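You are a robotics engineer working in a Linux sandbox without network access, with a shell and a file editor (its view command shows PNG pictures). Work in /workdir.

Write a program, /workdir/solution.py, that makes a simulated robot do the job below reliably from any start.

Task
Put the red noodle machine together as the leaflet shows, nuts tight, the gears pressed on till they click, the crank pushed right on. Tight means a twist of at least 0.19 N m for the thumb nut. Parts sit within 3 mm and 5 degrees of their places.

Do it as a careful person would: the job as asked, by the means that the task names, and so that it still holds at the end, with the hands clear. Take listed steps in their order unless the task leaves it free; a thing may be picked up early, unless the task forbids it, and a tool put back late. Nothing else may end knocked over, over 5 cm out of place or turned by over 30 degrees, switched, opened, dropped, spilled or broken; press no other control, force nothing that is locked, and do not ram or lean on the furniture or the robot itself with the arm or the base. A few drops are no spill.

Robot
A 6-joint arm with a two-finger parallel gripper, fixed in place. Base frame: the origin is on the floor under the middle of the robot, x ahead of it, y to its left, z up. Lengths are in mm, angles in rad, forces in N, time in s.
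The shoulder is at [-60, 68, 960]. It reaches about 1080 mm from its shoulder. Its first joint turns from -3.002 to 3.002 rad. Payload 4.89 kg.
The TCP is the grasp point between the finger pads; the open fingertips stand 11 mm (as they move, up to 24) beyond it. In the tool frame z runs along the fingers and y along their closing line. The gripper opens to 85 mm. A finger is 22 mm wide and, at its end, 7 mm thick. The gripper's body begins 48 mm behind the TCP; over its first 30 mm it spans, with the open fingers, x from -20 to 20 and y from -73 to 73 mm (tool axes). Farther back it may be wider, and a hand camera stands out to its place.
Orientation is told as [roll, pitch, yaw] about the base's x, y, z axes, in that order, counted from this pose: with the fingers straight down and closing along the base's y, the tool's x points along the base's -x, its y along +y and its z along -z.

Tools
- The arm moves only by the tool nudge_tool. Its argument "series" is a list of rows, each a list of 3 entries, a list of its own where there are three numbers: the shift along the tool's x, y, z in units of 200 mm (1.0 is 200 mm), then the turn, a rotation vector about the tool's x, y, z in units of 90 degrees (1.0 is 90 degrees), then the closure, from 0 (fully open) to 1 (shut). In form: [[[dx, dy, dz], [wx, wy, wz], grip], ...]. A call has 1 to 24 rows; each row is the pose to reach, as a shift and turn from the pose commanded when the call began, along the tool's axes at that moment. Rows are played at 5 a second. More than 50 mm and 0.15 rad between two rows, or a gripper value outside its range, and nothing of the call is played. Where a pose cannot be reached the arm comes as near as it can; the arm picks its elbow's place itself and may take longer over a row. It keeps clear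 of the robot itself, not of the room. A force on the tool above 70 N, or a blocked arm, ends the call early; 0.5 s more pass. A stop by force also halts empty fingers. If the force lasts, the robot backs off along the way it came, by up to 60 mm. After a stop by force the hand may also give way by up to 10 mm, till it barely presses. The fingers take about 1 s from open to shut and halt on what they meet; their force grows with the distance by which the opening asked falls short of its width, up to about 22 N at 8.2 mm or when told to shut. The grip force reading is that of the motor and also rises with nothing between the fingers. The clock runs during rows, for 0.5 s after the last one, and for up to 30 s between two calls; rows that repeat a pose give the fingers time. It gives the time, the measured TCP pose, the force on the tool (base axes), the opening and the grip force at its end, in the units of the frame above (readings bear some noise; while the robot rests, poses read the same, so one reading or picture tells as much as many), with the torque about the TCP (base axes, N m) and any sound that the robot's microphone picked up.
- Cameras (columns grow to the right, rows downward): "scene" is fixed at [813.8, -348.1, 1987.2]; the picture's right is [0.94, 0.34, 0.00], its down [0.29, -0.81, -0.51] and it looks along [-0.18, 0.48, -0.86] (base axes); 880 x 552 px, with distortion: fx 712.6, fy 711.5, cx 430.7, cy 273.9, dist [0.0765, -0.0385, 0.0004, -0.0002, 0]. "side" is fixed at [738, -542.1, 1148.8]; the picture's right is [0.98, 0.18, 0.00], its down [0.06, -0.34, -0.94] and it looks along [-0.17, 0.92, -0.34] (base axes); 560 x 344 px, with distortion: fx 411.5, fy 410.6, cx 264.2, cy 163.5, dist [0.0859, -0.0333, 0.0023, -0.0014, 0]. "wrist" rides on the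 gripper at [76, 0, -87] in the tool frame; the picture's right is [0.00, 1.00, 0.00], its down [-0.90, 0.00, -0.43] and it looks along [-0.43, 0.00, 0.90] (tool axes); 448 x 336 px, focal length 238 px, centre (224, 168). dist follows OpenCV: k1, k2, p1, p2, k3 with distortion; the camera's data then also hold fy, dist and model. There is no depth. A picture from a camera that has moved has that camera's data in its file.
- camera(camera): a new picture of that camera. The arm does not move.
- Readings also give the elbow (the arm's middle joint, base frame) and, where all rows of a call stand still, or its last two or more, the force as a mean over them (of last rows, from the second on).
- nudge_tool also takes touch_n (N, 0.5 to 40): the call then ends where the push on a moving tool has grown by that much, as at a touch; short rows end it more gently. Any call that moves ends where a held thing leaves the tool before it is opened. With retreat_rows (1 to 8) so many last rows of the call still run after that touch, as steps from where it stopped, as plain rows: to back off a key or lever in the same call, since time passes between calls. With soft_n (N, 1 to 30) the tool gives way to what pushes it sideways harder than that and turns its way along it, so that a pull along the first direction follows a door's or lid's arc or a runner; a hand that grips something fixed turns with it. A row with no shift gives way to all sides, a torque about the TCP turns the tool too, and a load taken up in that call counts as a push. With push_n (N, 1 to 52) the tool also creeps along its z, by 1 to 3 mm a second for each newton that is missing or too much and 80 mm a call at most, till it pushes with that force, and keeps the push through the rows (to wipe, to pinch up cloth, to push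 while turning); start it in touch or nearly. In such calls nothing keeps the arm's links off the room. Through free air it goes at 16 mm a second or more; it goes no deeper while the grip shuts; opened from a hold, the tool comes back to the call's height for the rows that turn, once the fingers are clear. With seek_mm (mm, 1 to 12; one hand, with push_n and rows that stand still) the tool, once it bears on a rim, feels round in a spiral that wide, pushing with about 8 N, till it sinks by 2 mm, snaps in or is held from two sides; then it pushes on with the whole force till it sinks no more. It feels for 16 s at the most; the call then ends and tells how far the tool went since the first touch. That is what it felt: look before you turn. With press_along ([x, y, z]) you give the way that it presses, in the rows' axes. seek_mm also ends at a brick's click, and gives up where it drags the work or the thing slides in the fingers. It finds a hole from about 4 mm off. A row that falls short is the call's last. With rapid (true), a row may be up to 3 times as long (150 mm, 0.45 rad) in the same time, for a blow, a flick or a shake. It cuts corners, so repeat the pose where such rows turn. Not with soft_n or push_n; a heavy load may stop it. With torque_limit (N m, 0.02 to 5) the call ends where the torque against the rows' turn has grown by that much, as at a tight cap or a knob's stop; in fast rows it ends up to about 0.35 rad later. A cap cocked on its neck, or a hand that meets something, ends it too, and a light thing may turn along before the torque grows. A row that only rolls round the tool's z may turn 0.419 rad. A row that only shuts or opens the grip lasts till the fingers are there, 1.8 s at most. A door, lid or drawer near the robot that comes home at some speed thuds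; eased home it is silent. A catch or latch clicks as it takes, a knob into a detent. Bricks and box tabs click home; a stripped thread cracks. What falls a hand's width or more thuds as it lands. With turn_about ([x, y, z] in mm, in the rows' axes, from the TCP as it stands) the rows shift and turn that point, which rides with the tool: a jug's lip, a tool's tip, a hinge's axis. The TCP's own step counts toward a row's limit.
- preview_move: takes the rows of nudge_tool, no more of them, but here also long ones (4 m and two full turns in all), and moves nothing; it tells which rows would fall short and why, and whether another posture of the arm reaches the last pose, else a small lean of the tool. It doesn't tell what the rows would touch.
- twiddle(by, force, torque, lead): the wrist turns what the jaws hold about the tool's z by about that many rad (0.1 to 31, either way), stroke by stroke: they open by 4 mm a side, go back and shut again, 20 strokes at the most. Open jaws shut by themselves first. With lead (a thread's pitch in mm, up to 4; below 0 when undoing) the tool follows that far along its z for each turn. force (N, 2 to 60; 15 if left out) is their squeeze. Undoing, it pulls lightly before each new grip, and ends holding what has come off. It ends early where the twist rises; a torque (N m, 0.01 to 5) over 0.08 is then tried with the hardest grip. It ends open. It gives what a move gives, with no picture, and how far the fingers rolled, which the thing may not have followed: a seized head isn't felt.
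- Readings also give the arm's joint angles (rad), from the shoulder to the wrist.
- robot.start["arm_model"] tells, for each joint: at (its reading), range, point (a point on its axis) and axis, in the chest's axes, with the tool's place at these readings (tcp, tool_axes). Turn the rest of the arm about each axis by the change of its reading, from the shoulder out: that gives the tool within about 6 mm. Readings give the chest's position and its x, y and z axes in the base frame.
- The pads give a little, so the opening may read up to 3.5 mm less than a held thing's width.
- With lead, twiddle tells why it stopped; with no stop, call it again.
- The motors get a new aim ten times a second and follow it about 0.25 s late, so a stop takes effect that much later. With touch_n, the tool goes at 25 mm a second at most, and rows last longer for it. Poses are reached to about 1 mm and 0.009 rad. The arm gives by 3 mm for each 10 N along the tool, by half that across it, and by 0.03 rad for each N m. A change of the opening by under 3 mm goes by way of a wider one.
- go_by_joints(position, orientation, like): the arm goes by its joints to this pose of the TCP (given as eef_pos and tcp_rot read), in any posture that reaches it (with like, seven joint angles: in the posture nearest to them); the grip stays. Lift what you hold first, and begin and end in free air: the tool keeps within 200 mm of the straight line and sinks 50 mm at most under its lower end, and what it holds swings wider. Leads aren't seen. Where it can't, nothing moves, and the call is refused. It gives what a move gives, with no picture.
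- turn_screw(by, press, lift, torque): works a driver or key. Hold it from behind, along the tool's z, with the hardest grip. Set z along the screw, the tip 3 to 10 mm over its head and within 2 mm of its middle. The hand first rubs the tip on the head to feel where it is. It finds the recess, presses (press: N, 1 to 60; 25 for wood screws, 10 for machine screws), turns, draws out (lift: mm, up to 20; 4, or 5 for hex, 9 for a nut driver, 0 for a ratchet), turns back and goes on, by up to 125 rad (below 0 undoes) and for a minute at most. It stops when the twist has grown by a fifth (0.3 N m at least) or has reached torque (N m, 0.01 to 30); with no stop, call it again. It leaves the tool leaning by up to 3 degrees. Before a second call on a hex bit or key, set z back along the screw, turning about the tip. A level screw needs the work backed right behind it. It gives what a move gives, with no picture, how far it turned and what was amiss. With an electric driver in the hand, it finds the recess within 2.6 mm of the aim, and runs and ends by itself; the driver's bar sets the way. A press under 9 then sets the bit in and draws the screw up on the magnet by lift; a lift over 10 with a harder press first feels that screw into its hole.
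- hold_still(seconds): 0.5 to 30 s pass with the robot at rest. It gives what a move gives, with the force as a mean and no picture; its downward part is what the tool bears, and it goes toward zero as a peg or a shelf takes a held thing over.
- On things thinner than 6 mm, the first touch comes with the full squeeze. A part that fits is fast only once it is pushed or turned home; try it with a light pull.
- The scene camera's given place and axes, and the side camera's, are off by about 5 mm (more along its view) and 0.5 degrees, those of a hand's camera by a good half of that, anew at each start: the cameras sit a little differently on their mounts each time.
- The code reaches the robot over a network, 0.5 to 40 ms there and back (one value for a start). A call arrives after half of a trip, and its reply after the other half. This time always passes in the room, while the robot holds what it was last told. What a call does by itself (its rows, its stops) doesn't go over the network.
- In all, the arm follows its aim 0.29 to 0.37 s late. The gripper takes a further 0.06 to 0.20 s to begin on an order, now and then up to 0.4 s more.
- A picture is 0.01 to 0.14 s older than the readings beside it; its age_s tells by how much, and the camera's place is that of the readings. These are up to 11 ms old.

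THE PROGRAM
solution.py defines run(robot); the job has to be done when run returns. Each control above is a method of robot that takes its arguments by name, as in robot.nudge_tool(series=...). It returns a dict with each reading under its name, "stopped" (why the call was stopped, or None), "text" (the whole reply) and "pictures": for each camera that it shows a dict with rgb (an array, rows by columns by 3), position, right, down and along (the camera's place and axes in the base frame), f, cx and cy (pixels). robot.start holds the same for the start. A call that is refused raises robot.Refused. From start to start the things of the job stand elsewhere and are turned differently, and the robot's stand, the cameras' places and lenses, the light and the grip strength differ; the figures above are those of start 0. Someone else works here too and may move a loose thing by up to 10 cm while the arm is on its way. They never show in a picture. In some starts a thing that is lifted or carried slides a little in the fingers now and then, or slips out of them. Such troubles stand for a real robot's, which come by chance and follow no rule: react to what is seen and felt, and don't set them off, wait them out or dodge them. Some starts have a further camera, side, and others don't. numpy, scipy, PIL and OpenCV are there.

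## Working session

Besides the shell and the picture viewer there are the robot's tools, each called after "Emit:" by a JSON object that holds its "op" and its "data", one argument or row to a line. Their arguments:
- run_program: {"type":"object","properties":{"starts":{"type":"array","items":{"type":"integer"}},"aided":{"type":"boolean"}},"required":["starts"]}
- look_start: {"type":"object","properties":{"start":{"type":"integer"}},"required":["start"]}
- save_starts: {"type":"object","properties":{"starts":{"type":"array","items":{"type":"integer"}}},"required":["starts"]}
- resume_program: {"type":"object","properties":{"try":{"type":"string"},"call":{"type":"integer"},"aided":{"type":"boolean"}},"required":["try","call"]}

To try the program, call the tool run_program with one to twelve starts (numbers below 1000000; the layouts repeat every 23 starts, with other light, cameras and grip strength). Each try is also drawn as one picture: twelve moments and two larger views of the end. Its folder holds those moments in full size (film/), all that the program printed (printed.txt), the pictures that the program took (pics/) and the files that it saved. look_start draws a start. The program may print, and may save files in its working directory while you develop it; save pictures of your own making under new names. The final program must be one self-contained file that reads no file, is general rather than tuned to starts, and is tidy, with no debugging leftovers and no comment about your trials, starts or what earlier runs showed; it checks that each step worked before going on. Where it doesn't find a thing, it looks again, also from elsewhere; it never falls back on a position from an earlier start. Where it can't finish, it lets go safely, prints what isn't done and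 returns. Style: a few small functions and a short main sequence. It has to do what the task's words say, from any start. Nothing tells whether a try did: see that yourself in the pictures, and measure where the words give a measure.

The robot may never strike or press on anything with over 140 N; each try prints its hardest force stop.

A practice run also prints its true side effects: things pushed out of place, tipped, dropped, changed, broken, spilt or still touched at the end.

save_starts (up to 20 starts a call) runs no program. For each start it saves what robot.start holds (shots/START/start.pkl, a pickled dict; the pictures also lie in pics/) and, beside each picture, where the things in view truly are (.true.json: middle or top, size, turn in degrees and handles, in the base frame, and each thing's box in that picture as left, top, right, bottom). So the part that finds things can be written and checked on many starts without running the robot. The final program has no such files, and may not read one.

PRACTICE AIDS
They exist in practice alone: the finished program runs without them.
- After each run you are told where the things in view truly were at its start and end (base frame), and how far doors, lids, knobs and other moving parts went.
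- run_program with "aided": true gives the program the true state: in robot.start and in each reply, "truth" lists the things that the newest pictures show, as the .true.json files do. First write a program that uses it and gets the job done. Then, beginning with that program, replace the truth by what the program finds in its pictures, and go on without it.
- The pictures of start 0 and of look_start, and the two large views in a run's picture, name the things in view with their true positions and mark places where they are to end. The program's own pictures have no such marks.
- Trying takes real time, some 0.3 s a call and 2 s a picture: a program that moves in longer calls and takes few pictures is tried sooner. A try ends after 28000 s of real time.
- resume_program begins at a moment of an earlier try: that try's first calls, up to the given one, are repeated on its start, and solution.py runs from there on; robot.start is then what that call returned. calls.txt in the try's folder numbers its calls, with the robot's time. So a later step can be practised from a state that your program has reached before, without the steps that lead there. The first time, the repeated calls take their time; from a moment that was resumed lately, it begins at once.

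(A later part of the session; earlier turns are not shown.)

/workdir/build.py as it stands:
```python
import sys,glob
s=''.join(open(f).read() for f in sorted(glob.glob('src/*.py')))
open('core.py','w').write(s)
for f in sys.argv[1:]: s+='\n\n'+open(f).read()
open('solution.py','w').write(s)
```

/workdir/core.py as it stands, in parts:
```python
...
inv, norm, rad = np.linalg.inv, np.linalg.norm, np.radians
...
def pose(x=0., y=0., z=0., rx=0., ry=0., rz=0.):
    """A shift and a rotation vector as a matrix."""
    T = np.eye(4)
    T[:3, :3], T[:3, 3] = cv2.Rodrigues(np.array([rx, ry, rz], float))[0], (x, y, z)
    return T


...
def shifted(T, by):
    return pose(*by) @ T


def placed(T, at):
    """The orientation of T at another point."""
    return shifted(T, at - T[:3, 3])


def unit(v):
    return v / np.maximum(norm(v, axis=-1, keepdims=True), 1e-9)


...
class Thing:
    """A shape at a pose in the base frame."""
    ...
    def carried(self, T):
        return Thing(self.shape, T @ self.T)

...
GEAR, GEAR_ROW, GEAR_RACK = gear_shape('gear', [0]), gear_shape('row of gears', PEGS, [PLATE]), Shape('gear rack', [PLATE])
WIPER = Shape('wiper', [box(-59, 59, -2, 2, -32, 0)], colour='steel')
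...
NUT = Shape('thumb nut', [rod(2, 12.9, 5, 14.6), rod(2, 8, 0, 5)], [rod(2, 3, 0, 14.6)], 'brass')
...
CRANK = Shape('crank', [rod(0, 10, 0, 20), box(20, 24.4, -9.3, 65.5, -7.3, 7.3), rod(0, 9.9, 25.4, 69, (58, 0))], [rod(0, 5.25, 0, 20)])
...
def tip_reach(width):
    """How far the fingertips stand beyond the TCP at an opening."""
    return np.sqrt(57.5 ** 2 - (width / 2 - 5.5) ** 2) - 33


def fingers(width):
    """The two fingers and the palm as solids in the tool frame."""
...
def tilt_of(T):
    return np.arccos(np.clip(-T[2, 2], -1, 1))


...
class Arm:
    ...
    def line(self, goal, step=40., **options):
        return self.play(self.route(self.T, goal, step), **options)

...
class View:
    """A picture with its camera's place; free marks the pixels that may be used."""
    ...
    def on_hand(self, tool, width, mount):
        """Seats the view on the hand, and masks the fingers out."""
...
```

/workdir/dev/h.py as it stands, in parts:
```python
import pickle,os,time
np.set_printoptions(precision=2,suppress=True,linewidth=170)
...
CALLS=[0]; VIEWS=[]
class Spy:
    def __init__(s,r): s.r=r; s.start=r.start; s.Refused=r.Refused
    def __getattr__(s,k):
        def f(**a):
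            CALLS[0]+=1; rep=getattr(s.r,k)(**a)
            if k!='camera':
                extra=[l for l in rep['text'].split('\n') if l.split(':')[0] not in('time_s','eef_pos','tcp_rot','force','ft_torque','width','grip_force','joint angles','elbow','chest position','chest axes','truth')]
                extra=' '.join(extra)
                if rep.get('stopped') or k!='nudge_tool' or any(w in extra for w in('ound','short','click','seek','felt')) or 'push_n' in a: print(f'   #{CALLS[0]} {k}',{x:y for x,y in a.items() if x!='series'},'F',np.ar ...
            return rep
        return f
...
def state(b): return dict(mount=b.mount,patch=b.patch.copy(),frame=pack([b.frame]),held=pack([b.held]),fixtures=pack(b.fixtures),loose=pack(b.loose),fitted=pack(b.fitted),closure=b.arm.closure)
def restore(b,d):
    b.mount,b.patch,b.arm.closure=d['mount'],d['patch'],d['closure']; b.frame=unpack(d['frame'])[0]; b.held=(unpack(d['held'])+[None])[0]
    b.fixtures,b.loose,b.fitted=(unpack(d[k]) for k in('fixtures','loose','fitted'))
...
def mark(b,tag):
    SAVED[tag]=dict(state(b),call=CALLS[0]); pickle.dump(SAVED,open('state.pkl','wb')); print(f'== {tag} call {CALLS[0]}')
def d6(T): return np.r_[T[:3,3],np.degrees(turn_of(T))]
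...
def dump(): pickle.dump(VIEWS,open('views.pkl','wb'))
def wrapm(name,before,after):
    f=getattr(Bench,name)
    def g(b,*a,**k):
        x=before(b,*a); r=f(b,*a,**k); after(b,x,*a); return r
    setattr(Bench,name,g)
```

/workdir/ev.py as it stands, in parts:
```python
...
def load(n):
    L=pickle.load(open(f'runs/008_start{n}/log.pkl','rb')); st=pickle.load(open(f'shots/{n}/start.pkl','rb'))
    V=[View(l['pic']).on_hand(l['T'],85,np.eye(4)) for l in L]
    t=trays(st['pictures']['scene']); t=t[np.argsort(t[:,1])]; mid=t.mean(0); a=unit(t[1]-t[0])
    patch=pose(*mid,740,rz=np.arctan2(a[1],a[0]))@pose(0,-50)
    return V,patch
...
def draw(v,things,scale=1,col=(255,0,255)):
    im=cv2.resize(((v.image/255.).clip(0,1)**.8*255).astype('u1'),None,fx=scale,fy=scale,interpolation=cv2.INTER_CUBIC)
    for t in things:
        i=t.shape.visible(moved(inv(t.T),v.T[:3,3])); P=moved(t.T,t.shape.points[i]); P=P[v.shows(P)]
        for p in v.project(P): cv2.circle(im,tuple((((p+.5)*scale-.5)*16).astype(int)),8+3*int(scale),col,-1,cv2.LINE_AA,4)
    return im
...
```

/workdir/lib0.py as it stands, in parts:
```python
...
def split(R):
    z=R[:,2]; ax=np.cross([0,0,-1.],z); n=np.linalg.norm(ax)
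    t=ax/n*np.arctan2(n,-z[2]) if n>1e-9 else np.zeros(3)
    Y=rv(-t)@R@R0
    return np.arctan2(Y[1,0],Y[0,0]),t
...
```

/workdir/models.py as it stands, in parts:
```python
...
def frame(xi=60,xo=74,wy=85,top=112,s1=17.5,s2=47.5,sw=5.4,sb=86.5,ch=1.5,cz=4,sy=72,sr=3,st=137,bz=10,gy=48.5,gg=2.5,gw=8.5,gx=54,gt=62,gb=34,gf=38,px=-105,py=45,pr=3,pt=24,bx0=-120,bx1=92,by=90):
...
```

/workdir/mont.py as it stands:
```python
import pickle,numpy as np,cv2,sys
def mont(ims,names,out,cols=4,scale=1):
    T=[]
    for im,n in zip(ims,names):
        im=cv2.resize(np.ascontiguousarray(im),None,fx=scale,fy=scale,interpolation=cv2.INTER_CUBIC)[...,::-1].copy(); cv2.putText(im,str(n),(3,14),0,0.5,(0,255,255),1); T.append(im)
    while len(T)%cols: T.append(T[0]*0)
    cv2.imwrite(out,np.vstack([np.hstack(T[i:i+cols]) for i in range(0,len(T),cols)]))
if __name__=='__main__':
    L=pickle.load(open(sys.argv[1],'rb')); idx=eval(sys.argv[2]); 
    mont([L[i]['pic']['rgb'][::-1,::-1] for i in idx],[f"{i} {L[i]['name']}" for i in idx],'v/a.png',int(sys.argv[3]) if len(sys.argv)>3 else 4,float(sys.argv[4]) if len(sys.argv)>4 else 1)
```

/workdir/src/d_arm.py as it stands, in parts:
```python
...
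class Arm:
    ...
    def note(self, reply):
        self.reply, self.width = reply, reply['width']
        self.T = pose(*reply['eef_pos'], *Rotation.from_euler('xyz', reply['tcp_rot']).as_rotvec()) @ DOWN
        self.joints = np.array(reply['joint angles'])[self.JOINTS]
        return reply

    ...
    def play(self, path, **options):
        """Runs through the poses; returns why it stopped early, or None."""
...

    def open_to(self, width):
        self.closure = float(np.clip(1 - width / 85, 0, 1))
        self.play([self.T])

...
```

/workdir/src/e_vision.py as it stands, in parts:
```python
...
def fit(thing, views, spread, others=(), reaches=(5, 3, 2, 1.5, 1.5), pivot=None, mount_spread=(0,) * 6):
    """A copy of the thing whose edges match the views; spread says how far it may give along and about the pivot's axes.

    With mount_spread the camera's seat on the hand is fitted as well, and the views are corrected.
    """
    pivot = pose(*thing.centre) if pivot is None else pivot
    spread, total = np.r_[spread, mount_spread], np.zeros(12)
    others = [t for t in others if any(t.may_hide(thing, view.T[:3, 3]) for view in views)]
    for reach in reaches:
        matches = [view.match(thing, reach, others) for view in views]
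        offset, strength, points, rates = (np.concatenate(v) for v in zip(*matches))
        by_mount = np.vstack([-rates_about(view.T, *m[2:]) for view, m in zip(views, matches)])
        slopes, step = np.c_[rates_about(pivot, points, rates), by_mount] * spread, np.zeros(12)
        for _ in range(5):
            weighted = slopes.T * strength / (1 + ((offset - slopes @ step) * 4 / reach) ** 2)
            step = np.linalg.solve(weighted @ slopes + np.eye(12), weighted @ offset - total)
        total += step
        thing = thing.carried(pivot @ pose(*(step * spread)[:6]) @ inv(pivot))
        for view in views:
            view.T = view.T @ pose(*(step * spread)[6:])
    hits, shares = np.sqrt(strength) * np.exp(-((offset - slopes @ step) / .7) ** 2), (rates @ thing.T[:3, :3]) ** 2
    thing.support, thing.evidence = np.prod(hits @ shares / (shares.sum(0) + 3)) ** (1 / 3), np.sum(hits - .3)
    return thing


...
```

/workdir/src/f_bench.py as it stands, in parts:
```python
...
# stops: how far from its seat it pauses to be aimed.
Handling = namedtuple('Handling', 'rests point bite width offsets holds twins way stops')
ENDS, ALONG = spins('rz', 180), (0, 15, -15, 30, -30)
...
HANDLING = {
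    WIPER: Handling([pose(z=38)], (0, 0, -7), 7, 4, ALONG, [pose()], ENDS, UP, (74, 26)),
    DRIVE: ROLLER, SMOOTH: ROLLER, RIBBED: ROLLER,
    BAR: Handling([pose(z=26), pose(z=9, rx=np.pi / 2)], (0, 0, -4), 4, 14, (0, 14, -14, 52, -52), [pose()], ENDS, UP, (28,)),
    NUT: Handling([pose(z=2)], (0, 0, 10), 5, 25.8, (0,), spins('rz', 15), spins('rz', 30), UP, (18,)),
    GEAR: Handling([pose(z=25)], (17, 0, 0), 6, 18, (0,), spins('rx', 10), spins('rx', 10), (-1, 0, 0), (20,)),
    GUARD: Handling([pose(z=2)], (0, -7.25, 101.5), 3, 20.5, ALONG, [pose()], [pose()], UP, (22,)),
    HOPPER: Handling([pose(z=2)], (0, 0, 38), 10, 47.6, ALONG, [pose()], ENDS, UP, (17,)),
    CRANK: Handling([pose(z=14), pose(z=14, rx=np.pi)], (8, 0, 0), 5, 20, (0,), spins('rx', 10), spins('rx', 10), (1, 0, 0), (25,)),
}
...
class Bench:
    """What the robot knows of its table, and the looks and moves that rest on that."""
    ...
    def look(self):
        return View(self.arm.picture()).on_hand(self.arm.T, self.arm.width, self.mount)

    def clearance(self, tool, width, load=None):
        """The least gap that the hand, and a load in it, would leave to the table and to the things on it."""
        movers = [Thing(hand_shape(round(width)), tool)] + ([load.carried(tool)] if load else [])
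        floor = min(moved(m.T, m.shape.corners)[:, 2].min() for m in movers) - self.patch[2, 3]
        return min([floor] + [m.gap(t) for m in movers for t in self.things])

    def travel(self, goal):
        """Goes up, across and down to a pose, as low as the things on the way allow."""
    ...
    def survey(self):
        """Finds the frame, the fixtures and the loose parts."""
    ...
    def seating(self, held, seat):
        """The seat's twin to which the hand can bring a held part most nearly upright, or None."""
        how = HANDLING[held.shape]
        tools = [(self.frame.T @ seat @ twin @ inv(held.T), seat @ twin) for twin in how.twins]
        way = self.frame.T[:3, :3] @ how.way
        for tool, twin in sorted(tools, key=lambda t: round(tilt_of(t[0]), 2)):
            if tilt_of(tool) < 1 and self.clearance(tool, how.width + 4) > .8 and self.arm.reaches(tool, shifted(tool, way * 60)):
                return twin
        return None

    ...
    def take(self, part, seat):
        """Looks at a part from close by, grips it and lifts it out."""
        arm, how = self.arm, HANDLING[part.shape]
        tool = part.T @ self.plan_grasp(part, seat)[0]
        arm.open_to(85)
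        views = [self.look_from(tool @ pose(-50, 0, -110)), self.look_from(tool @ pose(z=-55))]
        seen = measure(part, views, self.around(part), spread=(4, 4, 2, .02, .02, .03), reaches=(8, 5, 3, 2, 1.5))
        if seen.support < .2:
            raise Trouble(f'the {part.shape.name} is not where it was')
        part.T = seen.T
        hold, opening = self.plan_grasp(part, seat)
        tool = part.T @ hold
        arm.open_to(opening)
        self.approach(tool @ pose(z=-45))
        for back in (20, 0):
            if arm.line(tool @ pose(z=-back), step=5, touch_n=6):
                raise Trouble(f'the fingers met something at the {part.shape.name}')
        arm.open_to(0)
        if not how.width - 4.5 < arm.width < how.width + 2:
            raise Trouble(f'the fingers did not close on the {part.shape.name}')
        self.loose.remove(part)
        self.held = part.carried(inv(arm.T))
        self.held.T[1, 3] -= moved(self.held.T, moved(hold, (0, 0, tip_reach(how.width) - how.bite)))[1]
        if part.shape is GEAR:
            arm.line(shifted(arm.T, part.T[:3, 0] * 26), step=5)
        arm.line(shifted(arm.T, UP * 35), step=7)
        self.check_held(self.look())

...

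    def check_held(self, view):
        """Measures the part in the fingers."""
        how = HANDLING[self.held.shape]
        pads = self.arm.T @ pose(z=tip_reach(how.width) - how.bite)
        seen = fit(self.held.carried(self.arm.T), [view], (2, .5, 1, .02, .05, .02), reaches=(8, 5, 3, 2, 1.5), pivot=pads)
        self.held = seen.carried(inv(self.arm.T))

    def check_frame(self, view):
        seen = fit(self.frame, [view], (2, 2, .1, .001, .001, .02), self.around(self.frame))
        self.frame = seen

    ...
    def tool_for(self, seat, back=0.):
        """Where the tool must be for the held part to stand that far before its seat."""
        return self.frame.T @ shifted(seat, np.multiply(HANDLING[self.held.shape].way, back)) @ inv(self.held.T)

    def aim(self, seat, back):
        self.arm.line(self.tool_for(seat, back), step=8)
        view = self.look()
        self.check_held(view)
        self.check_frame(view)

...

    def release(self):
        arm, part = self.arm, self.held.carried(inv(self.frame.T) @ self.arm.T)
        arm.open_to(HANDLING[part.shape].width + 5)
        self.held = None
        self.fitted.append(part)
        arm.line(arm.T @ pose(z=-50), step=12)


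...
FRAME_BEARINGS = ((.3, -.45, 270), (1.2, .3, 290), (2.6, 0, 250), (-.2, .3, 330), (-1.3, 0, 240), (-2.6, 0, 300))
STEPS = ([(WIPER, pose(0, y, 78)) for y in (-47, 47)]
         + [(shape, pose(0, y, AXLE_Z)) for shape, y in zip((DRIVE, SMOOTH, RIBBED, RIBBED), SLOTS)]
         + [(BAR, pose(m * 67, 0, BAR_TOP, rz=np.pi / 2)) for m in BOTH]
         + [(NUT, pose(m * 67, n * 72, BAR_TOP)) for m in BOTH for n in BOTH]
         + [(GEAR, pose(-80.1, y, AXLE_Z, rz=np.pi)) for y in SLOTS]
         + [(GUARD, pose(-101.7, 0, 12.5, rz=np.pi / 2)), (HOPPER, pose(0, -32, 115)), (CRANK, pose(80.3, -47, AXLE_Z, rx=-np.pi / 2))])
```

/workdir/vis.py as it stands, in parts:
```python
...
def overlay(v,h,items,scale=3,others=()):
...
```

```bash
cd /workdir && cat > sv.py <<'EOF'
"""python3 sv.py run 'calls' [cols] [scale] [overlay 0/1] [crop x0,y0,x1,y1]: views of a run with the state drawn in"""
from ev import *
import core
from mont import mont
SH={k:v for k,v in vars(core).items() if isinstance(v,Shape)}
def unpack(l): return [Thing(SH[k],T) for k,T in l]
def getviews(run):
    L=pickle.load(open(f'runs/{run}/views.pkl','rb')); out=[]
    for l in L:
        s=l['state']; v=View(l['pic']).on_hand(l['T'],l['width'],s['mount'] if s else np.eye(4)); v.call=l['call']; v.s=s; v.width=l['width']
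        if s:
            v.frame=unpack(s['frame'])[0]; v.held=[t.carried(l['T']) for t in unpack(s['held'])]; v.fitted=[t.carried(v.frame.T) for t in unpack(s['fitted'])]; v.loose=unpack(s['loose']); v.fixtures=unpack(s['fixtures'])
        out.append(v)
    return out
if __name__=='__main__':
    a=sys.argv+[None]*5; V=getviews(a[1]); calls=eval(a[2]); sc=float(a[4] or 1); ims=[]; N=[]
    for c in calls:
        v=min(V,key=lambda v:abs(v.call-c)); o=a[5] or '1'
        im=draw(v,[] if o=='0' or not v.s else v.held if o=='h' else v.held+[v.frame]+v.fitted+v.loose,sc)
        if a[6]: x0,y0,x1,y1=(int(k*sc) for k in eval(a[6])); im=im[y0:y1,x0:x1]
        ims.append(im[::-1,::-1]); N.append(v.call)
    mont(ims,N,'v/a.png',int(a[3] or 3),1)
EOF
python3 sv.py 009_start0 "[55,58,64,70,73,75]" 3 2 h "(94,0,354,260)"
```

```text
(no output)
```

View /workdir/v/a.png

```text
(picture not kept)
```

```bash
cd /workdir && ls runs/009_start0 runs/009_start0/film && python3 -c "
from PIL import Image
im=Image.open('runs/009_start0/film.png'); print(im.size)" && tail -22 runs/009_start0/calls.txt | cut -c1-150
```

```text
runs/009_start0:
calls.txt
film
film.png
pics
printed.txt
solution.py
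state.pkl
views.pkl

runs/009_start0/film:
00_0s.png
01_7s.png
02_13s.png
03_27s.png
04_45s.png
05_53s.png
06_64s.png
07_98s.png
08_109s.png
09_123s.png
10_130s.png
11_139s.png
(1280, 1000)
54 112.5 s nudge_tool
55 112.5 s camera
56 116.9 s nudge_tool
57 118.0 s nudge_tool
58 118.0 s camera
59 119.1 s nudge_tool
60 119.2 s camera
61 120.3 s nudge_tool
62 121.4 s nudge_tool
63 123.1 s nudge_tool
64 123.1 s camera
65 124.4 s nudge_tool
66 125.3 s nudge_tool
67 128.2 s nudge_tool
68 129.7 s nudge_tool
69 131.4 s nudge_tool
70 131.4 s camera
71 133.3 s nudge_tool
72 137.4 s nudge_tool
73 137.4 s camera
74 139.1 s nudge_tool
75 139.1 s camera
```

```bash
cd /workdir && cat > t15.py <<'EOF'
from sv import *
V=getviews('009_start0'); ims=[]
for c in (73,):
    v=[v for v in V if v.call==c][0]
v70=[v for v in V if v.call==70][0]
ims.append(draw(v70,[],2)[::-1,::-1][20:560,300:600])
ims.append(draw(v70,v70.fitted+[v70.frame],2)[::-1,::-1][20:560,300:600])
f=cv2.imread('runs/009_start0/film/11_139s.png')[...,::-1]; print(f.shape)
ims.append(cv2.resize(f[215:350,365:500],(540,540),interpolation=cv2.INTER_CUBIC))
cv2.imwrite('v/a.png',np.hstack(ims)[...,::-1])
EOF
python3 t15.py
```

```text
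(400, 640, 3)
```

View /workdir/v/a.png

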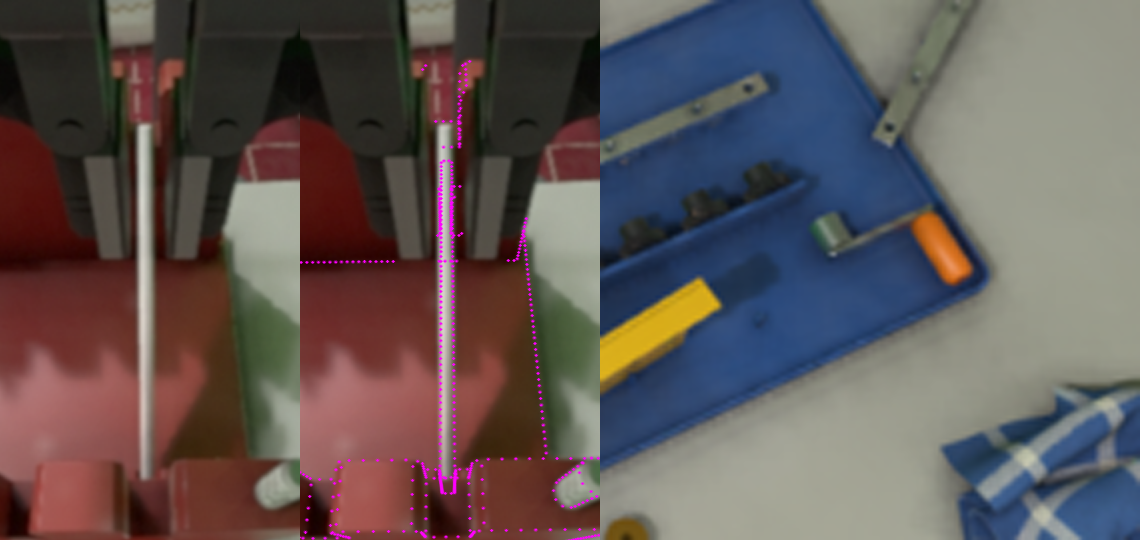

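```bash
cd /workdir && python3 - <<'EOF'
s=open('/workdir/src/e_vision.py').read()
s=s.replace("(rates @ thing.T[:3, :3]) ** 2\n","unit(rates @ thing.T[:3, :3]) ** 2\n")
s=s.replace("    thing.support, thing.evidence = np.prod(hits @ shares / (shares.sum(0) + 3)) ** (1 / 3), np.sum(hits - .3)\n",
"    by_axis = (hits @ shares + 5 * hits.sum() / (len(hits) + 10)) / (shares.sum(0) + 5)\n    thing.support, thing.evidence = np.prod(by_axis) ** (1 / 3), np.sum(hits - .3)\n")
open('/workdir/src/e_vision.py','w').write(s)
s=open('/workdir/src/f_bench.py').read()
s=s.replace("pose(-50, 0, -110)","pose(-50, 30, -110)").replace("UP, (74, 26))","UP, (50, 27))")
a=s.index('    def check_held'); b=s.index('    def check_frame')
s=s[:a]+'''    def check_held(self, view):
        """Measures the part in the fingers."""
        how = HANDLING[self.held.shape]
        pads = self.arm.T @ pose(z=tip_reach(how.width) - how.bite)
        spread = (2, .3, .1, .005, .001, .01) if self.held.shape is WIPER else (1, .3, .5, .01, .02, .01)
        seen = fit(self.gripped.carried(self.arm.T), [view], spread, reaches=(6, 4, 3, 2, 1.5), pivot=pads)
        self.held = seen.carried(inv(self.arm.T))

'''+s[b:]
s=s.replace("        if part.shape is GEAR:\n","        self.gripped = self.held\n        if part.shape is GEAR:\n")
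a=s.index('    def aim(self'); b=s.index('    def release')
s=s[:a]+'''    def aim(self):
        view = self.look()
        self.check_held(view)
        self.check_frame(view)

    def insert(self, seat):
        arm, how = self.arm, HANDLING[self.held.shape]
        self.travel(self.tool_for(seat, how.stops[0] + 45))
        self.aim()
        for stop in how.stops:
            if arm.line(self.tool_for(seat, stop + 8), step=5, touch_n=3):
                return
            self.aim()
            for back in (stop + 3, stop):
                arm.line(self.tool_for(seat, back), step=3)
        arm.line(self.tool_for(seat, -1), step=2, touch_n=5)

'''+s[b:]
open('/workdir/src/f_bench.py','w').write(s)
s=open('/workdir/dev/h.py').read()
s=s.replace("extra=' '.join(extra)","extra=re.sub(r'joints allow[^]]*]|; the commanded pose now lies.*got|the force on the tool changed by as much as was asked','',' '.join(extra))").replace("import pickle,os,time","import pickle,os,time,re")
s=s.replace("b.held=(unpack(d['held'])+[None])[0]","b.gripped=b.held=(unpack(d['held'])+[None])[0]")
open('/workdir/dev/h.py','w').write(s)
EOF
cat > dev/x1.py <<'EOF'
exec(open('/workdir/dev/cfg.py').read()) if 0 else None
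def pad(b,T): h=HANDLING[b.held.shape]; P=pose(z=tip_reach(h.width)-h.bite); return d6(inv(P)@T@P)
wrapm('check_held',lambda b,*a:None,lambda b,x,*a:print(f'   #{CALLS[0]} held',pad(b,b.held.T@inv(b.gripped.T)).round(1),'%.2f w%.1f'%(LAST[0].support,b.arm.width),end=''))
wrapm('check_frame',lambda b,*a:b.frame.T,lambda b,x,*a:print(' frame',d6(inv(x)@b.frame.T)[[0,1,5]].round(1),'%.2f'%LAST[0].support))
def off(b,seat): return (d6(inv(b.frame.T)@b.arm.T@b.held.T@inv(placed(seat,np.zeros(3))))-np.r_[seat[:3,3],0,0,0]).round(1)
def steps(b,ks):
    for k in ks:
        shape,seat=STEPS[k]
        if not b.held:
            part=[p for p in b.loose if p.shape is shape][0]; b.take(part,seat); print(); mark(b,f'{k}h')
        seat=b.seating(b.held,seat); b.insert(seat)
        print('  at',shape.name,off(b,seat),b.arm.reply['force'])
        b.release(); b.look(); mark(b,k+1)
def run(robot):
    b=Bench(Spy(robot))
    try:
        if RESUME: restore(b,RESUME); CALLS[0]=RESUME['call']
        else: b.survey(); mark(b,0)
        steps(b,KS)
    finally: dump()
EOF
sed -i 1d dev/x1.py
cat > mk.py <<'EOF'
"""python3 mk.py dev/x.py 'KS' [run tag]: builds a dev solution, optionally resuming from a marked state"""
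import sys,pickle,subprocess
r='None'
if len(sys.argv)>3:
    S=pickle.load(open(f'runs/{sys.argv[3]}/state.pkl','rb')); t=sys.argv[4]; d=S[int(t) if t.isdigit() else t]; r=f'pickle.loads({pickle.dumps(d)!r})'; print('call',d['call'])
open('dev/cfg.py','w').write(f'KS={sys.argv[2]}\nRESUME={r}\n')
subprocess.run(['python3','build.py','dev/h.py','dev/cfg.py']+sys.argv[1].split(','))
EOF
python3 mk.py dev/x1.py "range(8)" 009_start0 0
```

```text
call 43
```

Emit:
{"op": "resume_program", "data": {
  "try": "009_start0",
  "call": 43
}}

```text
start 0: the program crashed; ended at 173 s after 74 calls; force stops 0; side effects: none; picture: runs/010_start0/film.png
truly, at the start (base frame, mm): machine frame middle [575.0, 326.0, 808.0], turned -138.0 degrees; roller wiper middle [384.0, 668.0, 762.0], turned -45.0 degrees; roller wiper middle [408.0, 692.0, 762.0], turned -45.0 degrees; drive roller middle [324.0, 602.0, 764.0], turned 45.0 degrees; smooth roller middle [249.0, 544.0, 764.0], turned 45.0 degrees; ribbed roller middle [349.0, 643.0, 764.0], turned 45.0 degrees; ribbed roller middle [282.0, 577.0, 764.0], turned 45.0 degrees; bearing bar middle [935.0, 383.0, 758.0], turned -12.0 degrees; bearing bar middle [776.0, 256.0, 762.0], turned -45.0 degrees; hopper middle [580.0, 554.0, 760.0], turned 148.0 degrees; gear guard middle [795.0, 83.0, 795.0], turned -38.0 degrees; crank middle [941.0, 234.0, 754.0], turned 45.0 degrees; gear middle [758.0, 150.0, 765.0], turned -100.0 degrees; gear middle [789.0, 182.0, 765.0], turned -99.0 degrees; gear middle [821.0, 214.0, 765.0], turned -98.0 degrees; gear middle [853.0, 246.0, 765.0], turned -97.0 degrees
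truly, at the end (base frame, mm): machine frame middle [575.0, 326.0, 808.0], turned -138.0 degrees; roller wiper middle [530.0, 349.0, 803.0], turned -138.0 degrees; roller wiper middle [594.0, 280.0, 803.0], turned -137.0 degrees; drive roller middle [528.0, 347.0, 834.0], turned -48.0 degrees; smooth roller middle [248.0, 543.0, 764.0], turned 45.0 degrees; ribbed roller middle [348.0, 643.0, 764.0], turned 45.0 degrees; ribbed roller middle [282.0, 577.0, 764.0], turned 45.0 degrees; bearing bar middle [935.0, 383.0, 758.0], turned -12.0 degrees; bearing bar middle [776.0, 256.0, 762.0], turned -45.0 degrees; hopper middle [580.0, 554.0, 760.0], turned 148.0 degrees; gear guard middle [795.0, 83.0, 795.0], turned -38.0 degrees; crank middle [941.0, 234.0, 754.0], turned 45.0 degrees; gear middle [758.0, 150.0, 765.0], turned -100.0 degrees; gear middle [789.0, 182.0, 765.0], turned -99.0 degrees; gear middle [821.0, 214.0, 765.0], turned -98.0 degrees; gear middle [853.0, 246.0, 765.0], turned -97.0 degrees
   #55 held [-0.6  0.3  0.   0.1  0.  -0. ] 0.46 w3.8
== 0h call 55
   #57 held [-0.   0.3 -0.   0.1  0.  -0.4] 0.42 w3.8 frame [ 0.5  0.1 -0.1] 0.47
   #59 held [-0.2  0.4 -0.   0.1  0.  -0.2] 0.43 w3.8 frame [-0.5  0.2 -0. ] 0.47
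   #63 held [-0.8  0.4  0.   0.1  0.  -0.2] 0.46 w3.8 frame [ 0.1 -0.1  0. ] 0.47
   #66 nudge_tool {'touch_n': 5} F [ 0.1 -0.2  1.2] w 3.8 |  stopped in row 14: 
  at wiper [ 0.4 -0.1  2.1  0.2 -0.2 -0.2] [0.1, -0.2, 1.2]
== 1 call 69
   #81 held [-0.7 -0.  -0.  -0.1  0.   0.4] 0.35 w3.8
== 1h call 81
   #83 held [-0.6  0.2 -0.  -0.  -0.  -0.2] 0.46 w3.8 frame [-0.1  0.1  0.2] 0.40
   #85 held [-0.8  0.2  0.  -0.   0.  -0.1] 0.46 w3.8 frame [ 0.1  0.1 -0. ] 0.40
   #89 held [-1.   0.2 -0.  -0.1 -0.  -0.1] 0.31 w3.8 frame [0.  0.1 0. ] 0.45
   #92 nudge_tool {'touch_n': 5} F [ 0.8  0.  -0.3] w 3.8 |  stopped in row 14: 
  at wiper [ 0.3 -0.2  6.1 -0.1 -0.1  0. ] [0.8, 0.0, -0.3]
== 2 call 95
   #107 held [-0.3  0.3  0.7 -0.   0.2  0.2] 0.44 w28.3
== 2h call 107
   #109 held [-0.1  0.1  0.3  0.   0.3  0.3] 0.44 w28.3 frame [-0.2 -0.6 -0.2] 0.49
   #111 held [-0.1  0.2  0.3 -0.   0.2  0.3] 0.45 w28.3 frame [ 0.3  0.2 -0. ] 0.44
   #114 nudge_tool {'touch_n': 5} F [ 0.   1.1 -2.5] w 28.3 |  stopped in row 20: 
  at drive roller [-1.   0.3  2.1  0.2  0.4 -0. ] [0.0, 1.1, -2.5]
== 3 call 117
Traceback (most recent call last):
  File "solution.py", line 902, in run
    steps(b,KS)
    ~~~~~^^^^^^
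  File "solution.py", line 893, in steps
    part=[p for p in b.loose if p.shape is shape][0]; b.take(part,seat); print(); mark(b,f'{k}h')
                                                      ~~~~~~^^^^^^^^^^^
  File "solution.py", line 754, in take
    tool = part.T @ self.plan_grasp(part, seat)[0]
                    ~~~~~~~~~~~~~~~^^^^^^^^^^^^
  File "solution.py", line 749, in plan_grasp
    raise Trouble(f'no way to grip the {part.shape.name}')
<run_path>.Trouble: no way to grip the smooth roller
```

```bash
cd /workdir && python3 - <<'EOF'
s=open('/workdir/src/d_arm.py').read()
s=s.replace('''    def open_to(self''','''    def press(self, way, force, rows=8, **options):
        """Creeps along a way until the tool pushes with that force."""
        return self.play([self.T] * rows, push_n=force, press_along=(way @ self.T[:3, :3]).tolist(), **options)

    def open_to(self''')
open('/workdir/src/d_arm.py','w').write(s)
s=open('/workdir/src/f_bench.py').read()
s=s.replace('''    def release(self):
        arm, part = self.arm, self.held.carried(inv(self.frame.T) @ self.arm.T)
''','''    def release(self, seat):
        arm, part = self.arm, Thing(self.held.shape, seat)
''').replace("pose(0, y, 78))","pose(0, y, 78.6))")
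open('/workdir/src/f_bench.py','w').write(s)
s=open('/workdir/dev/x1.py').read()
s=s.replace("        b.release(); b.look()","""        way=-b.frame.T[:3,:3]@HANDLING[shape].way
        b.arm.press(way,5); print('  pressed',off(b,seat)); mark(b,f'{k}p')
        if shape is NUT:
            for _ in range(3):
                r=b.arm.note(b.robot.twiddle(by=31,force=15,torque=.25,lead=1.)); print(off(b,seat)[:3]); b.look()
                if 'twist' in r['text']: break
        b.release(seat); b.look()""")
s=s.replace("if RESUME: restore(b,RESUME);","if RESUME: restore(b,RESUME); b.fitted=[Thing(*x) for x in STEPS[:len(b.fitted)]];")
open('/workdir/dev/x1.py','w').write(s)
s=open('/workdir/dev/h.py').read()
s=s.replace("if x!='series'}","if x not in('series','press_along')}")
open('/workdir/dev/h.py','w').write(s)
EOF
python3 mk.py dev/x1.py "range(3,9)" 010_start0 3
```

```text
call 117
```

Emit:
{"op": "resume_program", "data": {
  "try": "010_start0",
  "call": 117
}}

```text
start 0: the program ran to its end; ended at 571 s after 147 calls; force stops 0; side effects: none; picture: runs/011_start0/film.png
truly, at the start (base frame, mm): machine frame middle [575.0, 326.0, 808.0], turned -138.0 degrees; roller wiper middle [384.0, 668.0, 762.0], turned -45.0 degrees; roller wiper middle [408.0, 692.0, 762.0], turned -45.0 degrees; drive roller middle [324.0, 602.0, 764.0], turned 45.0 degrees; smooth roller middle [249.0, 544.0, 764.0], turned 45.0 degrees; ribbed roller middle [349.0, 643.0, 764.0], turned 45.0 degrees; ribbed roller middle [282.0, 577.0, 764.0], turned 45.0 degrees; bearing bar middle [935.0, 383.0, 758.0], turned -12.0 degrees; bearing bar middle [776.0, 256.0, 762.0], turned -45.0 degrees; hopper middle [580.0, 554.0, 760.0], turned 148.0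 degrees; gear guard middle [795.0, 83.0, 795.0], turned -38.0 degrees; crank middle [941.0, 234.0, 754.0], turned 45.0 degrees; gear middle [758.0, 150.0, 765.0], turned -100.0 degrees; gear middle [789.0, 182.0, 765.0], turned -99.0 degrees; gear middle [821.0, 214.0, 765.0], turned -98.0 degrees; gear middle [853.0, 246.0, 765.0], turned -97.0 degrees
truly, at the end (base frame, mm): machine frame middle [575.0, 326.0, 808.0], turned -138.0 degrees; roller wiper middle [530.0, 349.0, 803.0], turned -138.0 degrees; roller wiper middle [436.0, 568.0, 754.0], turned -93.0 degrees; drive roller middle [324.0, 602.0, 764.0], turned 45.0 degrees; smooth roller middle [556.0, 332.0, 834.0], turned -48.0 degrees; ribbed roller middle [579.0, 307.0, 834.0], turned -48.0 degrees; ribbed roller middle [600.0, 284.0, 834.0], turned -48.0 degrees; bearing bar middle [612.0, 360.0, 857.0], turned 42.0 degrees; bearing bar middle [513.0, 270.0, 857.0], turned -138.0 degrees; hopper middle [580.0, 554.0, 760.0], turned 148.0 degrees; gear guard middle [795.0, 83.0, 795.0], turned -38.0 degrees; crank middle [941.0, 234.0, 754.0], turned 45.0 degrees; gear middle [758.0, 150.0, 765.0], turned -103.0 degrees; gear middle [789.0, 182.0, 765.0], turned -103.0 degrees; gear middle [821.0, 214.0, 765.0], turned -103.0 degrees; gear middle [853.0, 246.0, 765.0], turned -102.0 degrees
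.31 w28.2
== 5h call 175
   #177 held [-0.6  0.4 -0.1 -0.  -0.1 -0. ] 0.37 w28.1 frame [-0.3 -0.1 -0.3] 0.41
   #179 held [-0.4  0.4 -0.3 -0.   0.1 -0.1] 0.38 w28.1 frame [ 0.1 -0.4  0.1] 0.40
  at ribbed roller [ 0.2  0.8 -0.4  0.2  0.1  0.2] [-3.0, 2.3, 1.1]
   #183 nudge_tool {'push_n': 5} F [-1.   1.4  3. ] w 28.1 | mean force: [-1.46, 1.66, 2.15] 
  pressed [ 0.2  0.8 -0.4  0.2 -0.   0.1]
== 5p call 183
== 6 call 186
   #199 held [-0.4  0.1  1.1 -0.1 -0.5  0.3] 0.49 w14.3
== 6h call 199
   #201 held [-0.4  0.3  0.4 -0.   0.3  0.4] 0.45 w14.3 frame [ 0.1 -0.3  0. ] 0.55
   #203 held [-0.5  0.4  0.5 -0.   0.3  0.5] 0.45 w14.3 frame [ 0.3 -0.1  0. ] 0.58
  at bar [-0.3  0.3  0.9 -0.4 -0.1 -0.1] [-0.2, -1.8, 4.2]
   #207 nudge_tool {'push_n': 5} F [-1.1 -0.3  5.1] w 14.0 | mean force: [-0.72, -0.27, 4.42] 
  pressed [-0.4  0.3  0.7 -0.4 -0.1 -0.1]
== 6p call 207
== 7 call 210
   #222 held [-0.2  0.2  0.1 -0.1 -0.5  0.1] 0.48 w14.2
== 7h call 222
   #224 held [-0.6  0.4 -0.1  0.2 -0.1  0.3] 0.54 w14.2 frame [-0.3  0.4  0.1] 0.58
   #226 held [-0.6  0.4 -0.2  0.2 -0.   0.3] 0.56 w14.2 frame [ 0.  -0.  -0.1] 0.56
  at bar [ 0.  -0.4  0.1 -0.1  0.1  0.1] [-0.3, 0.7, 0.4]
   #230 nudge_tool {'push_n': 5} F [-0.7  1.6  3.7] w 14.2 | mean force: [-0.95, -0.18, 4.23] 
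  pressed [-0.  -0.3 -0.1  0.  -0.   0.2]
== 7p call 230
== 8 call 233
   #246 held [-0.6  0.  -0.1  0.   0.1  0. ] 0.70 w25.5
== 8h call 246
   #249 held [-0.3  0.2 -0.2  0.  -0.7  0. ] 0.65 w25.5 frame [-0.1 -0.4  0. ] 0.57
   #251 held [-0.3  0.2 -0.2  0.1 -0.6  0. ] 0.53 w25.5 frame [0.1 0.4 0. ] 0.64
   #254 nudge_tool {'touch_n': 5} F [ 0.4 -0.4 -0.2] w 25.5 |  stopped in row 8: 
  at thumb nut [-0.1  0.1  6.7  0.1  0.2  0. ] [0.4, -0.4, -0.2]
   #255 nudge_tool {'push_n': 5} F [-3.9 -0.8  5.5] w 25.5 | mean force: [-3.75, -1.34, 4.4] 
  pressed [-0.2  0.2  6.7  0.2  0.2  0.1]
== 8p call 255
   #256 twiddle {'by': 31, 'force': 15, 'torque': 0.25, 'lead': 1.0} F [ 0.1 -0.3  0.8] w 39.6 | mean force: [0.12, 0.1, -0.07] fingers rolled: 16.232 strokes: 6
[ 0.5 -0.2  3.9]
   #258 twiddle {'by': 31, 'force': 15, 'torque': 0.25, 'lead': 1.0} F [-0.5 -0.4 -0.1] w 38.3 | mean force: [0.07, -0.06, 0.03] fingers rolled: 15.708 strokes: 6
[-0.4  0.   3.7]
   #260 twiddle {'by': 31, 'force': 15, 'torque': 0.25, 'lead': 1.0} F [ 1.1 -0.8 -0.4] w 38.3 | mean force: [0.09, 0.13, -0.04] fingers rolled: 6.946 strokes: 5 stopped: the twist at the wrist rose to the torque asked for
[-1.1  0.1  3.7]
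== 9 call 264
```

```bash
cd /workdir
wc -l runs/01[01]_start0/calls.txt; sed -n '1,2p;42,45p;$p' runs/010_start0/calls.txt; sed -n '1,2p;72,77p;116,120p;$p' runs/011_start0/calls.txt; head -22 runs/011_start0/printed.txt | cut -c1-170
```

```text
 117 runs/010_start0/calls.txt
 264 runs/011_start0/calls.txt
 381 total
1 0.1 s camera
2 3.0 s nudge_tool
42 66.9 s nudge_tool
43 66.9 s camera
44 67.8 s nudge_tool
45 71.3 s nudge_tool
117 172.9 s camera
1 0.1 s camera
2 3.0 s nudge_tool
72 107.6 s camera
73 109.3 s nudge_tool
74 109.3 s camera
75 111.0 s nudge_tool
76 112.1 s nudge_tool
77 113.8 s nudge_tool
116 170.3 s nudge_tool
117 170.3 s camera
118 172.2 s nudge_tool
119 174.6 s nudge_tool
120 174.6 s camera
264 571.0 s camera
   #129 held [-0.   0.3 -0.2 -0.   0.6  0.1] 0.43 w27.8
== 3h call 129
   #131 held [ 0.   0.2 -0.   0.   0.5  0. ] 0.42 w27.8 frame [-0.3  0.5 -0.1] 0.41
   #133 held [-0.1  0.3  0.2 -0.   0.5 -0. ] 0.34 w27.8 frame [0.2 0.2 0.1] 0.36
   #136 nudge_tool {'touch_n': 5} F [ 0.1 -0.6 -2.1] w 27.8 |  stopped in row 20: 
  at smooth roller [-0.7  0.1  0.5  0.1  0.2 -0.4] [0.1, -0.6, -2.1]
   #137 nudge_tool {'push_n': 5} F [-0.5  0.5  2.5] w 27.8 | mean force: [0.25, 0.31, 2.29] 
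  pressed [-0.6  0.   0.4 -0.1  0.2 -0.4]
== 3p call 137
== 4 call 140
   #152 held [-0.2  0.3  0.1  0.  -0.   0. ] 0.41 w28.1
== 4h call 152
   #154 held [-0.3  0.4  0.3 -0.  -0.5 -0.3] 0.38 w28.1 frame [-0.1  0.2  0.1] 0.45
   #156 held [-0.2  0.3  0.3 -0.1 -0.4 -0.3] 0.39 w28.1 frame [ 0.1 -0.2  0.1] 0.43
  at ribbed roller [ 0.1  0.3  0.4 -0.2 -0.2 -0. ] [0.2, -0.2, 1.8]
   #160 nudge_tool {'push_n': 5} F [0.9 0.2 3.1] w 28.1 | mean force: [0.26, 0.66, 2.51] 
  pressed [ 0.1  0.3  0.4 -0.2 -0.1 -0. ]
== 4p call 160
== 5 call 163
   #175 held [ 0.1  0.4  0.2 -0.1  1.3  0.1] 0.31 w28.2
== 5h call 175
   #177 held [-0.6  0.4 -0.1 -0.  -0.1 -0. ] 0.37 w28.1 frame [-0.3 -0.1 -0.3] 0.41
```

View /workdir/runs/011_start0/film.png

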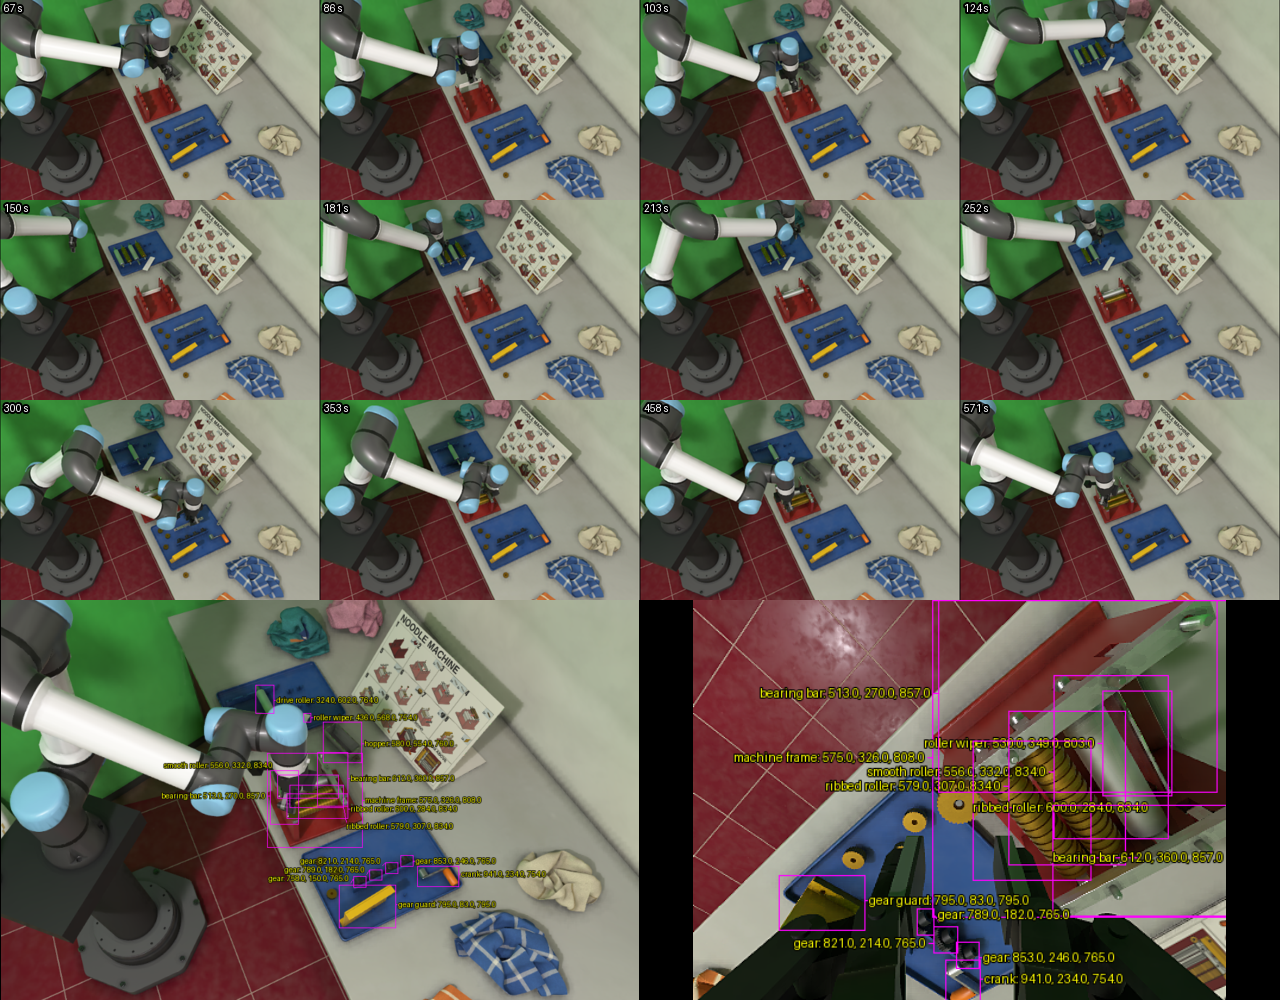

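```bash
cd /workdir
python3 - <<'EOF'
s=open('/workdir/dev/h.py').read()
s=s.replace("class Spy:","LOG=open('log.txt','w'); say=print\ndef print(*a,**k): say(*a,**k,file=LOG,flush=True)\nclass Spy:")
open('/workdir/dev/h.py','w').write(s)
s=open('/workdir/src/f_bench.py').read()
s=s.replace("holds twins way stops')","holds twins way stops short', defaults=[0])").replace("(1, 0, 0), (25,)),","(1, 0, 0), (25,), 8),").replace("(-1, 0, 0), (20,)),","(-1, 0, 0), (20,), 4),")
s=s.replace("self.clearance(tool, how.width + 4) > .8","self.clearance(shifted(tool, way * how.short), how.width + 4) > .8")
open('/workdir/src/f_bench.py','w').write(s)
EOF
cat > dev/x2.py <<'EOF'
def steps(b,ks):
    arm=b.arm
    for k in ks:
        shape,seat=STEPS[k]; how=HANDLING[shape]
        if not b.held:
            part=[p for p in b.loose if p.shape is shape][0]; b.take(part,seat); print(); mark(b,f'{k}h')
        seat=b.seating(b.held,seat); b.insert(seat)
        print('  at',shape.name,off(b,seat),'tilt %.0f'%np.degrees(tilt_of(arm.T)))
        way=-b.frame.T[:3,:3]@how.way
        arm.press(way,5); print('  pressed',off(b,seat)); mark(b,f'{k}p')
        left=lambda: off(b,seat)[:3]@how.way
        if left()>how.stops[0]-8:
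            arm.press(way,8,seek_mm=3); print('  sought',off(b,seat))
        if shape in(GEAR,CRANK):
            for f in(10,15,22):
                if left()<max(how.short-4,0)+.5: break
                arm.press(way,f,rows=12); print('  pressed',f,off(b,seat)); b.aim()
        if shape is NUT:
            for _ in range(5):
                r=arm.note(b.robot.twiddle(by=31,force=15,torque=.26,lead=1.)); print(off(b,seat)[:3])
                if 'twist' in r['text']: break
        b.release(seat); b.look(); mark(b,k+1)
EOF
python3 mk.py dev/x1.py,dev/x2.py "range(19)"
```

```text
(no output)
```

Emit:
{"op": "run_program", "data": {
  "starts": [2]
}}

```text
start 2: the program crashed; ended at 566 s after 270 calls; force stops 0; side effects: nm tray is still touched; picture: runs/012_start2/film.png
truly, at the start (base frame, mm): machine frame middle [652.0, -255.0, 808.0], turned -164.0 degrees; roller wiper middle [742.0, 36.0, 762.0], turned -90.0 degrees; roller wiper middle [776.0, 36.0, 762.0], turned -90.0 degrees; drive roller middle [653.0, 32.0, 764.0], turned 0.0 degrees; smooth roller middle [559.0, 43.0, 764.0], turned 0.0 degrees; ribbed roller middle [700.0, 43.0, 764.0], turned 0.0 degrees; ribbed roller middle [606.0, 43.0, 764.0], turned 0.0 degrees; bearing bar middle [745.0, -501.0, 762.0], turned 94.0 degrees; bearing bar middle [720.0, -408.0, 758.0], turned -89.0 degrees; hopper middle [976.0, 108.0, 760.0], turned -67.0 degrees; gear guard middle [706.0, -711.0, 791.0], turned 77.0 degrees; crank middle [831.0, -650.0, 754.0], turned 0.0 degrees; gear middle [642.0, -579.0, 765.0], turned -142.0 degrees; gear middle [687.0, -579.0, 765.0], turned -144.0 degrees; gear middle [732.0, -579.0, 765.0], turned -146.0 degrees; gear middle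 [777.0, -579.0, 765.0], turned -141.0 degrees
truly, at the end (base frame, mm): machine frame middle [652.0, -255.0, 808.0], turned -164.0 degrees; roller wiper middle [624.0, -214.0, 803.0], turned 16.0 degrees; roller wiper middle [650.0, -305.0, 803.0], turned -164.0 degrees; drive roller middle [619.0, -215.0, 834.0], turned -74.0 degrees; smooth roller middle [637.0, -236.0, 856.0], turned -68.0 degrees; ribbed roller middle [649.0, -274.0, 834.0], turned -74.0 degrees; ribbed roller middle [655.0, -303.0, 834.0], turned -74.0 degrees; bearing bar middle [573.0, -278.0, 865.0], turned 16.0 degrees; bearing bar middle [702.0, -241.0, 874.0], turned -164.0 degrees; hopper middle [976.0, 108.0, 760.0], turned -67.0 degrees; gear guard middle [706.0, -712.0, 791.0], turned 78.0 degrees; crank middle [841.0, -660.0, 754.0], turned -2.0 degrees; gear middle [655.0, -583.0, 765.0], turned -28.0 degrees; gear middle [700.0, -584.0, 765.0], turned -28.0 degrees; gear middle [745.0, -586.0, 765.0], turned -167.0 degrees; gear middle [790.0, -587.0, 765.0], turned -3.0 degrees
Traceback (most recent call last):
  File "solution.py", line 914, in run
    steps(b,KS)
    ~~~~~^^^^^^
  File "solution.py", line 923, in steps
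    part=[p for p in b.loose if p.shape is shape][0]; b.take(part,seat); print(); mark(b,f'{k}h')
                                                      ~~~~~~^^^^^^^^^^^
  File "solution.py", line 774, in take
    raise Trouble(f'the fingers did not close on the {part.shape.name}')
<run_path>.Trouble: the fingers did not close on the thumb nut
```

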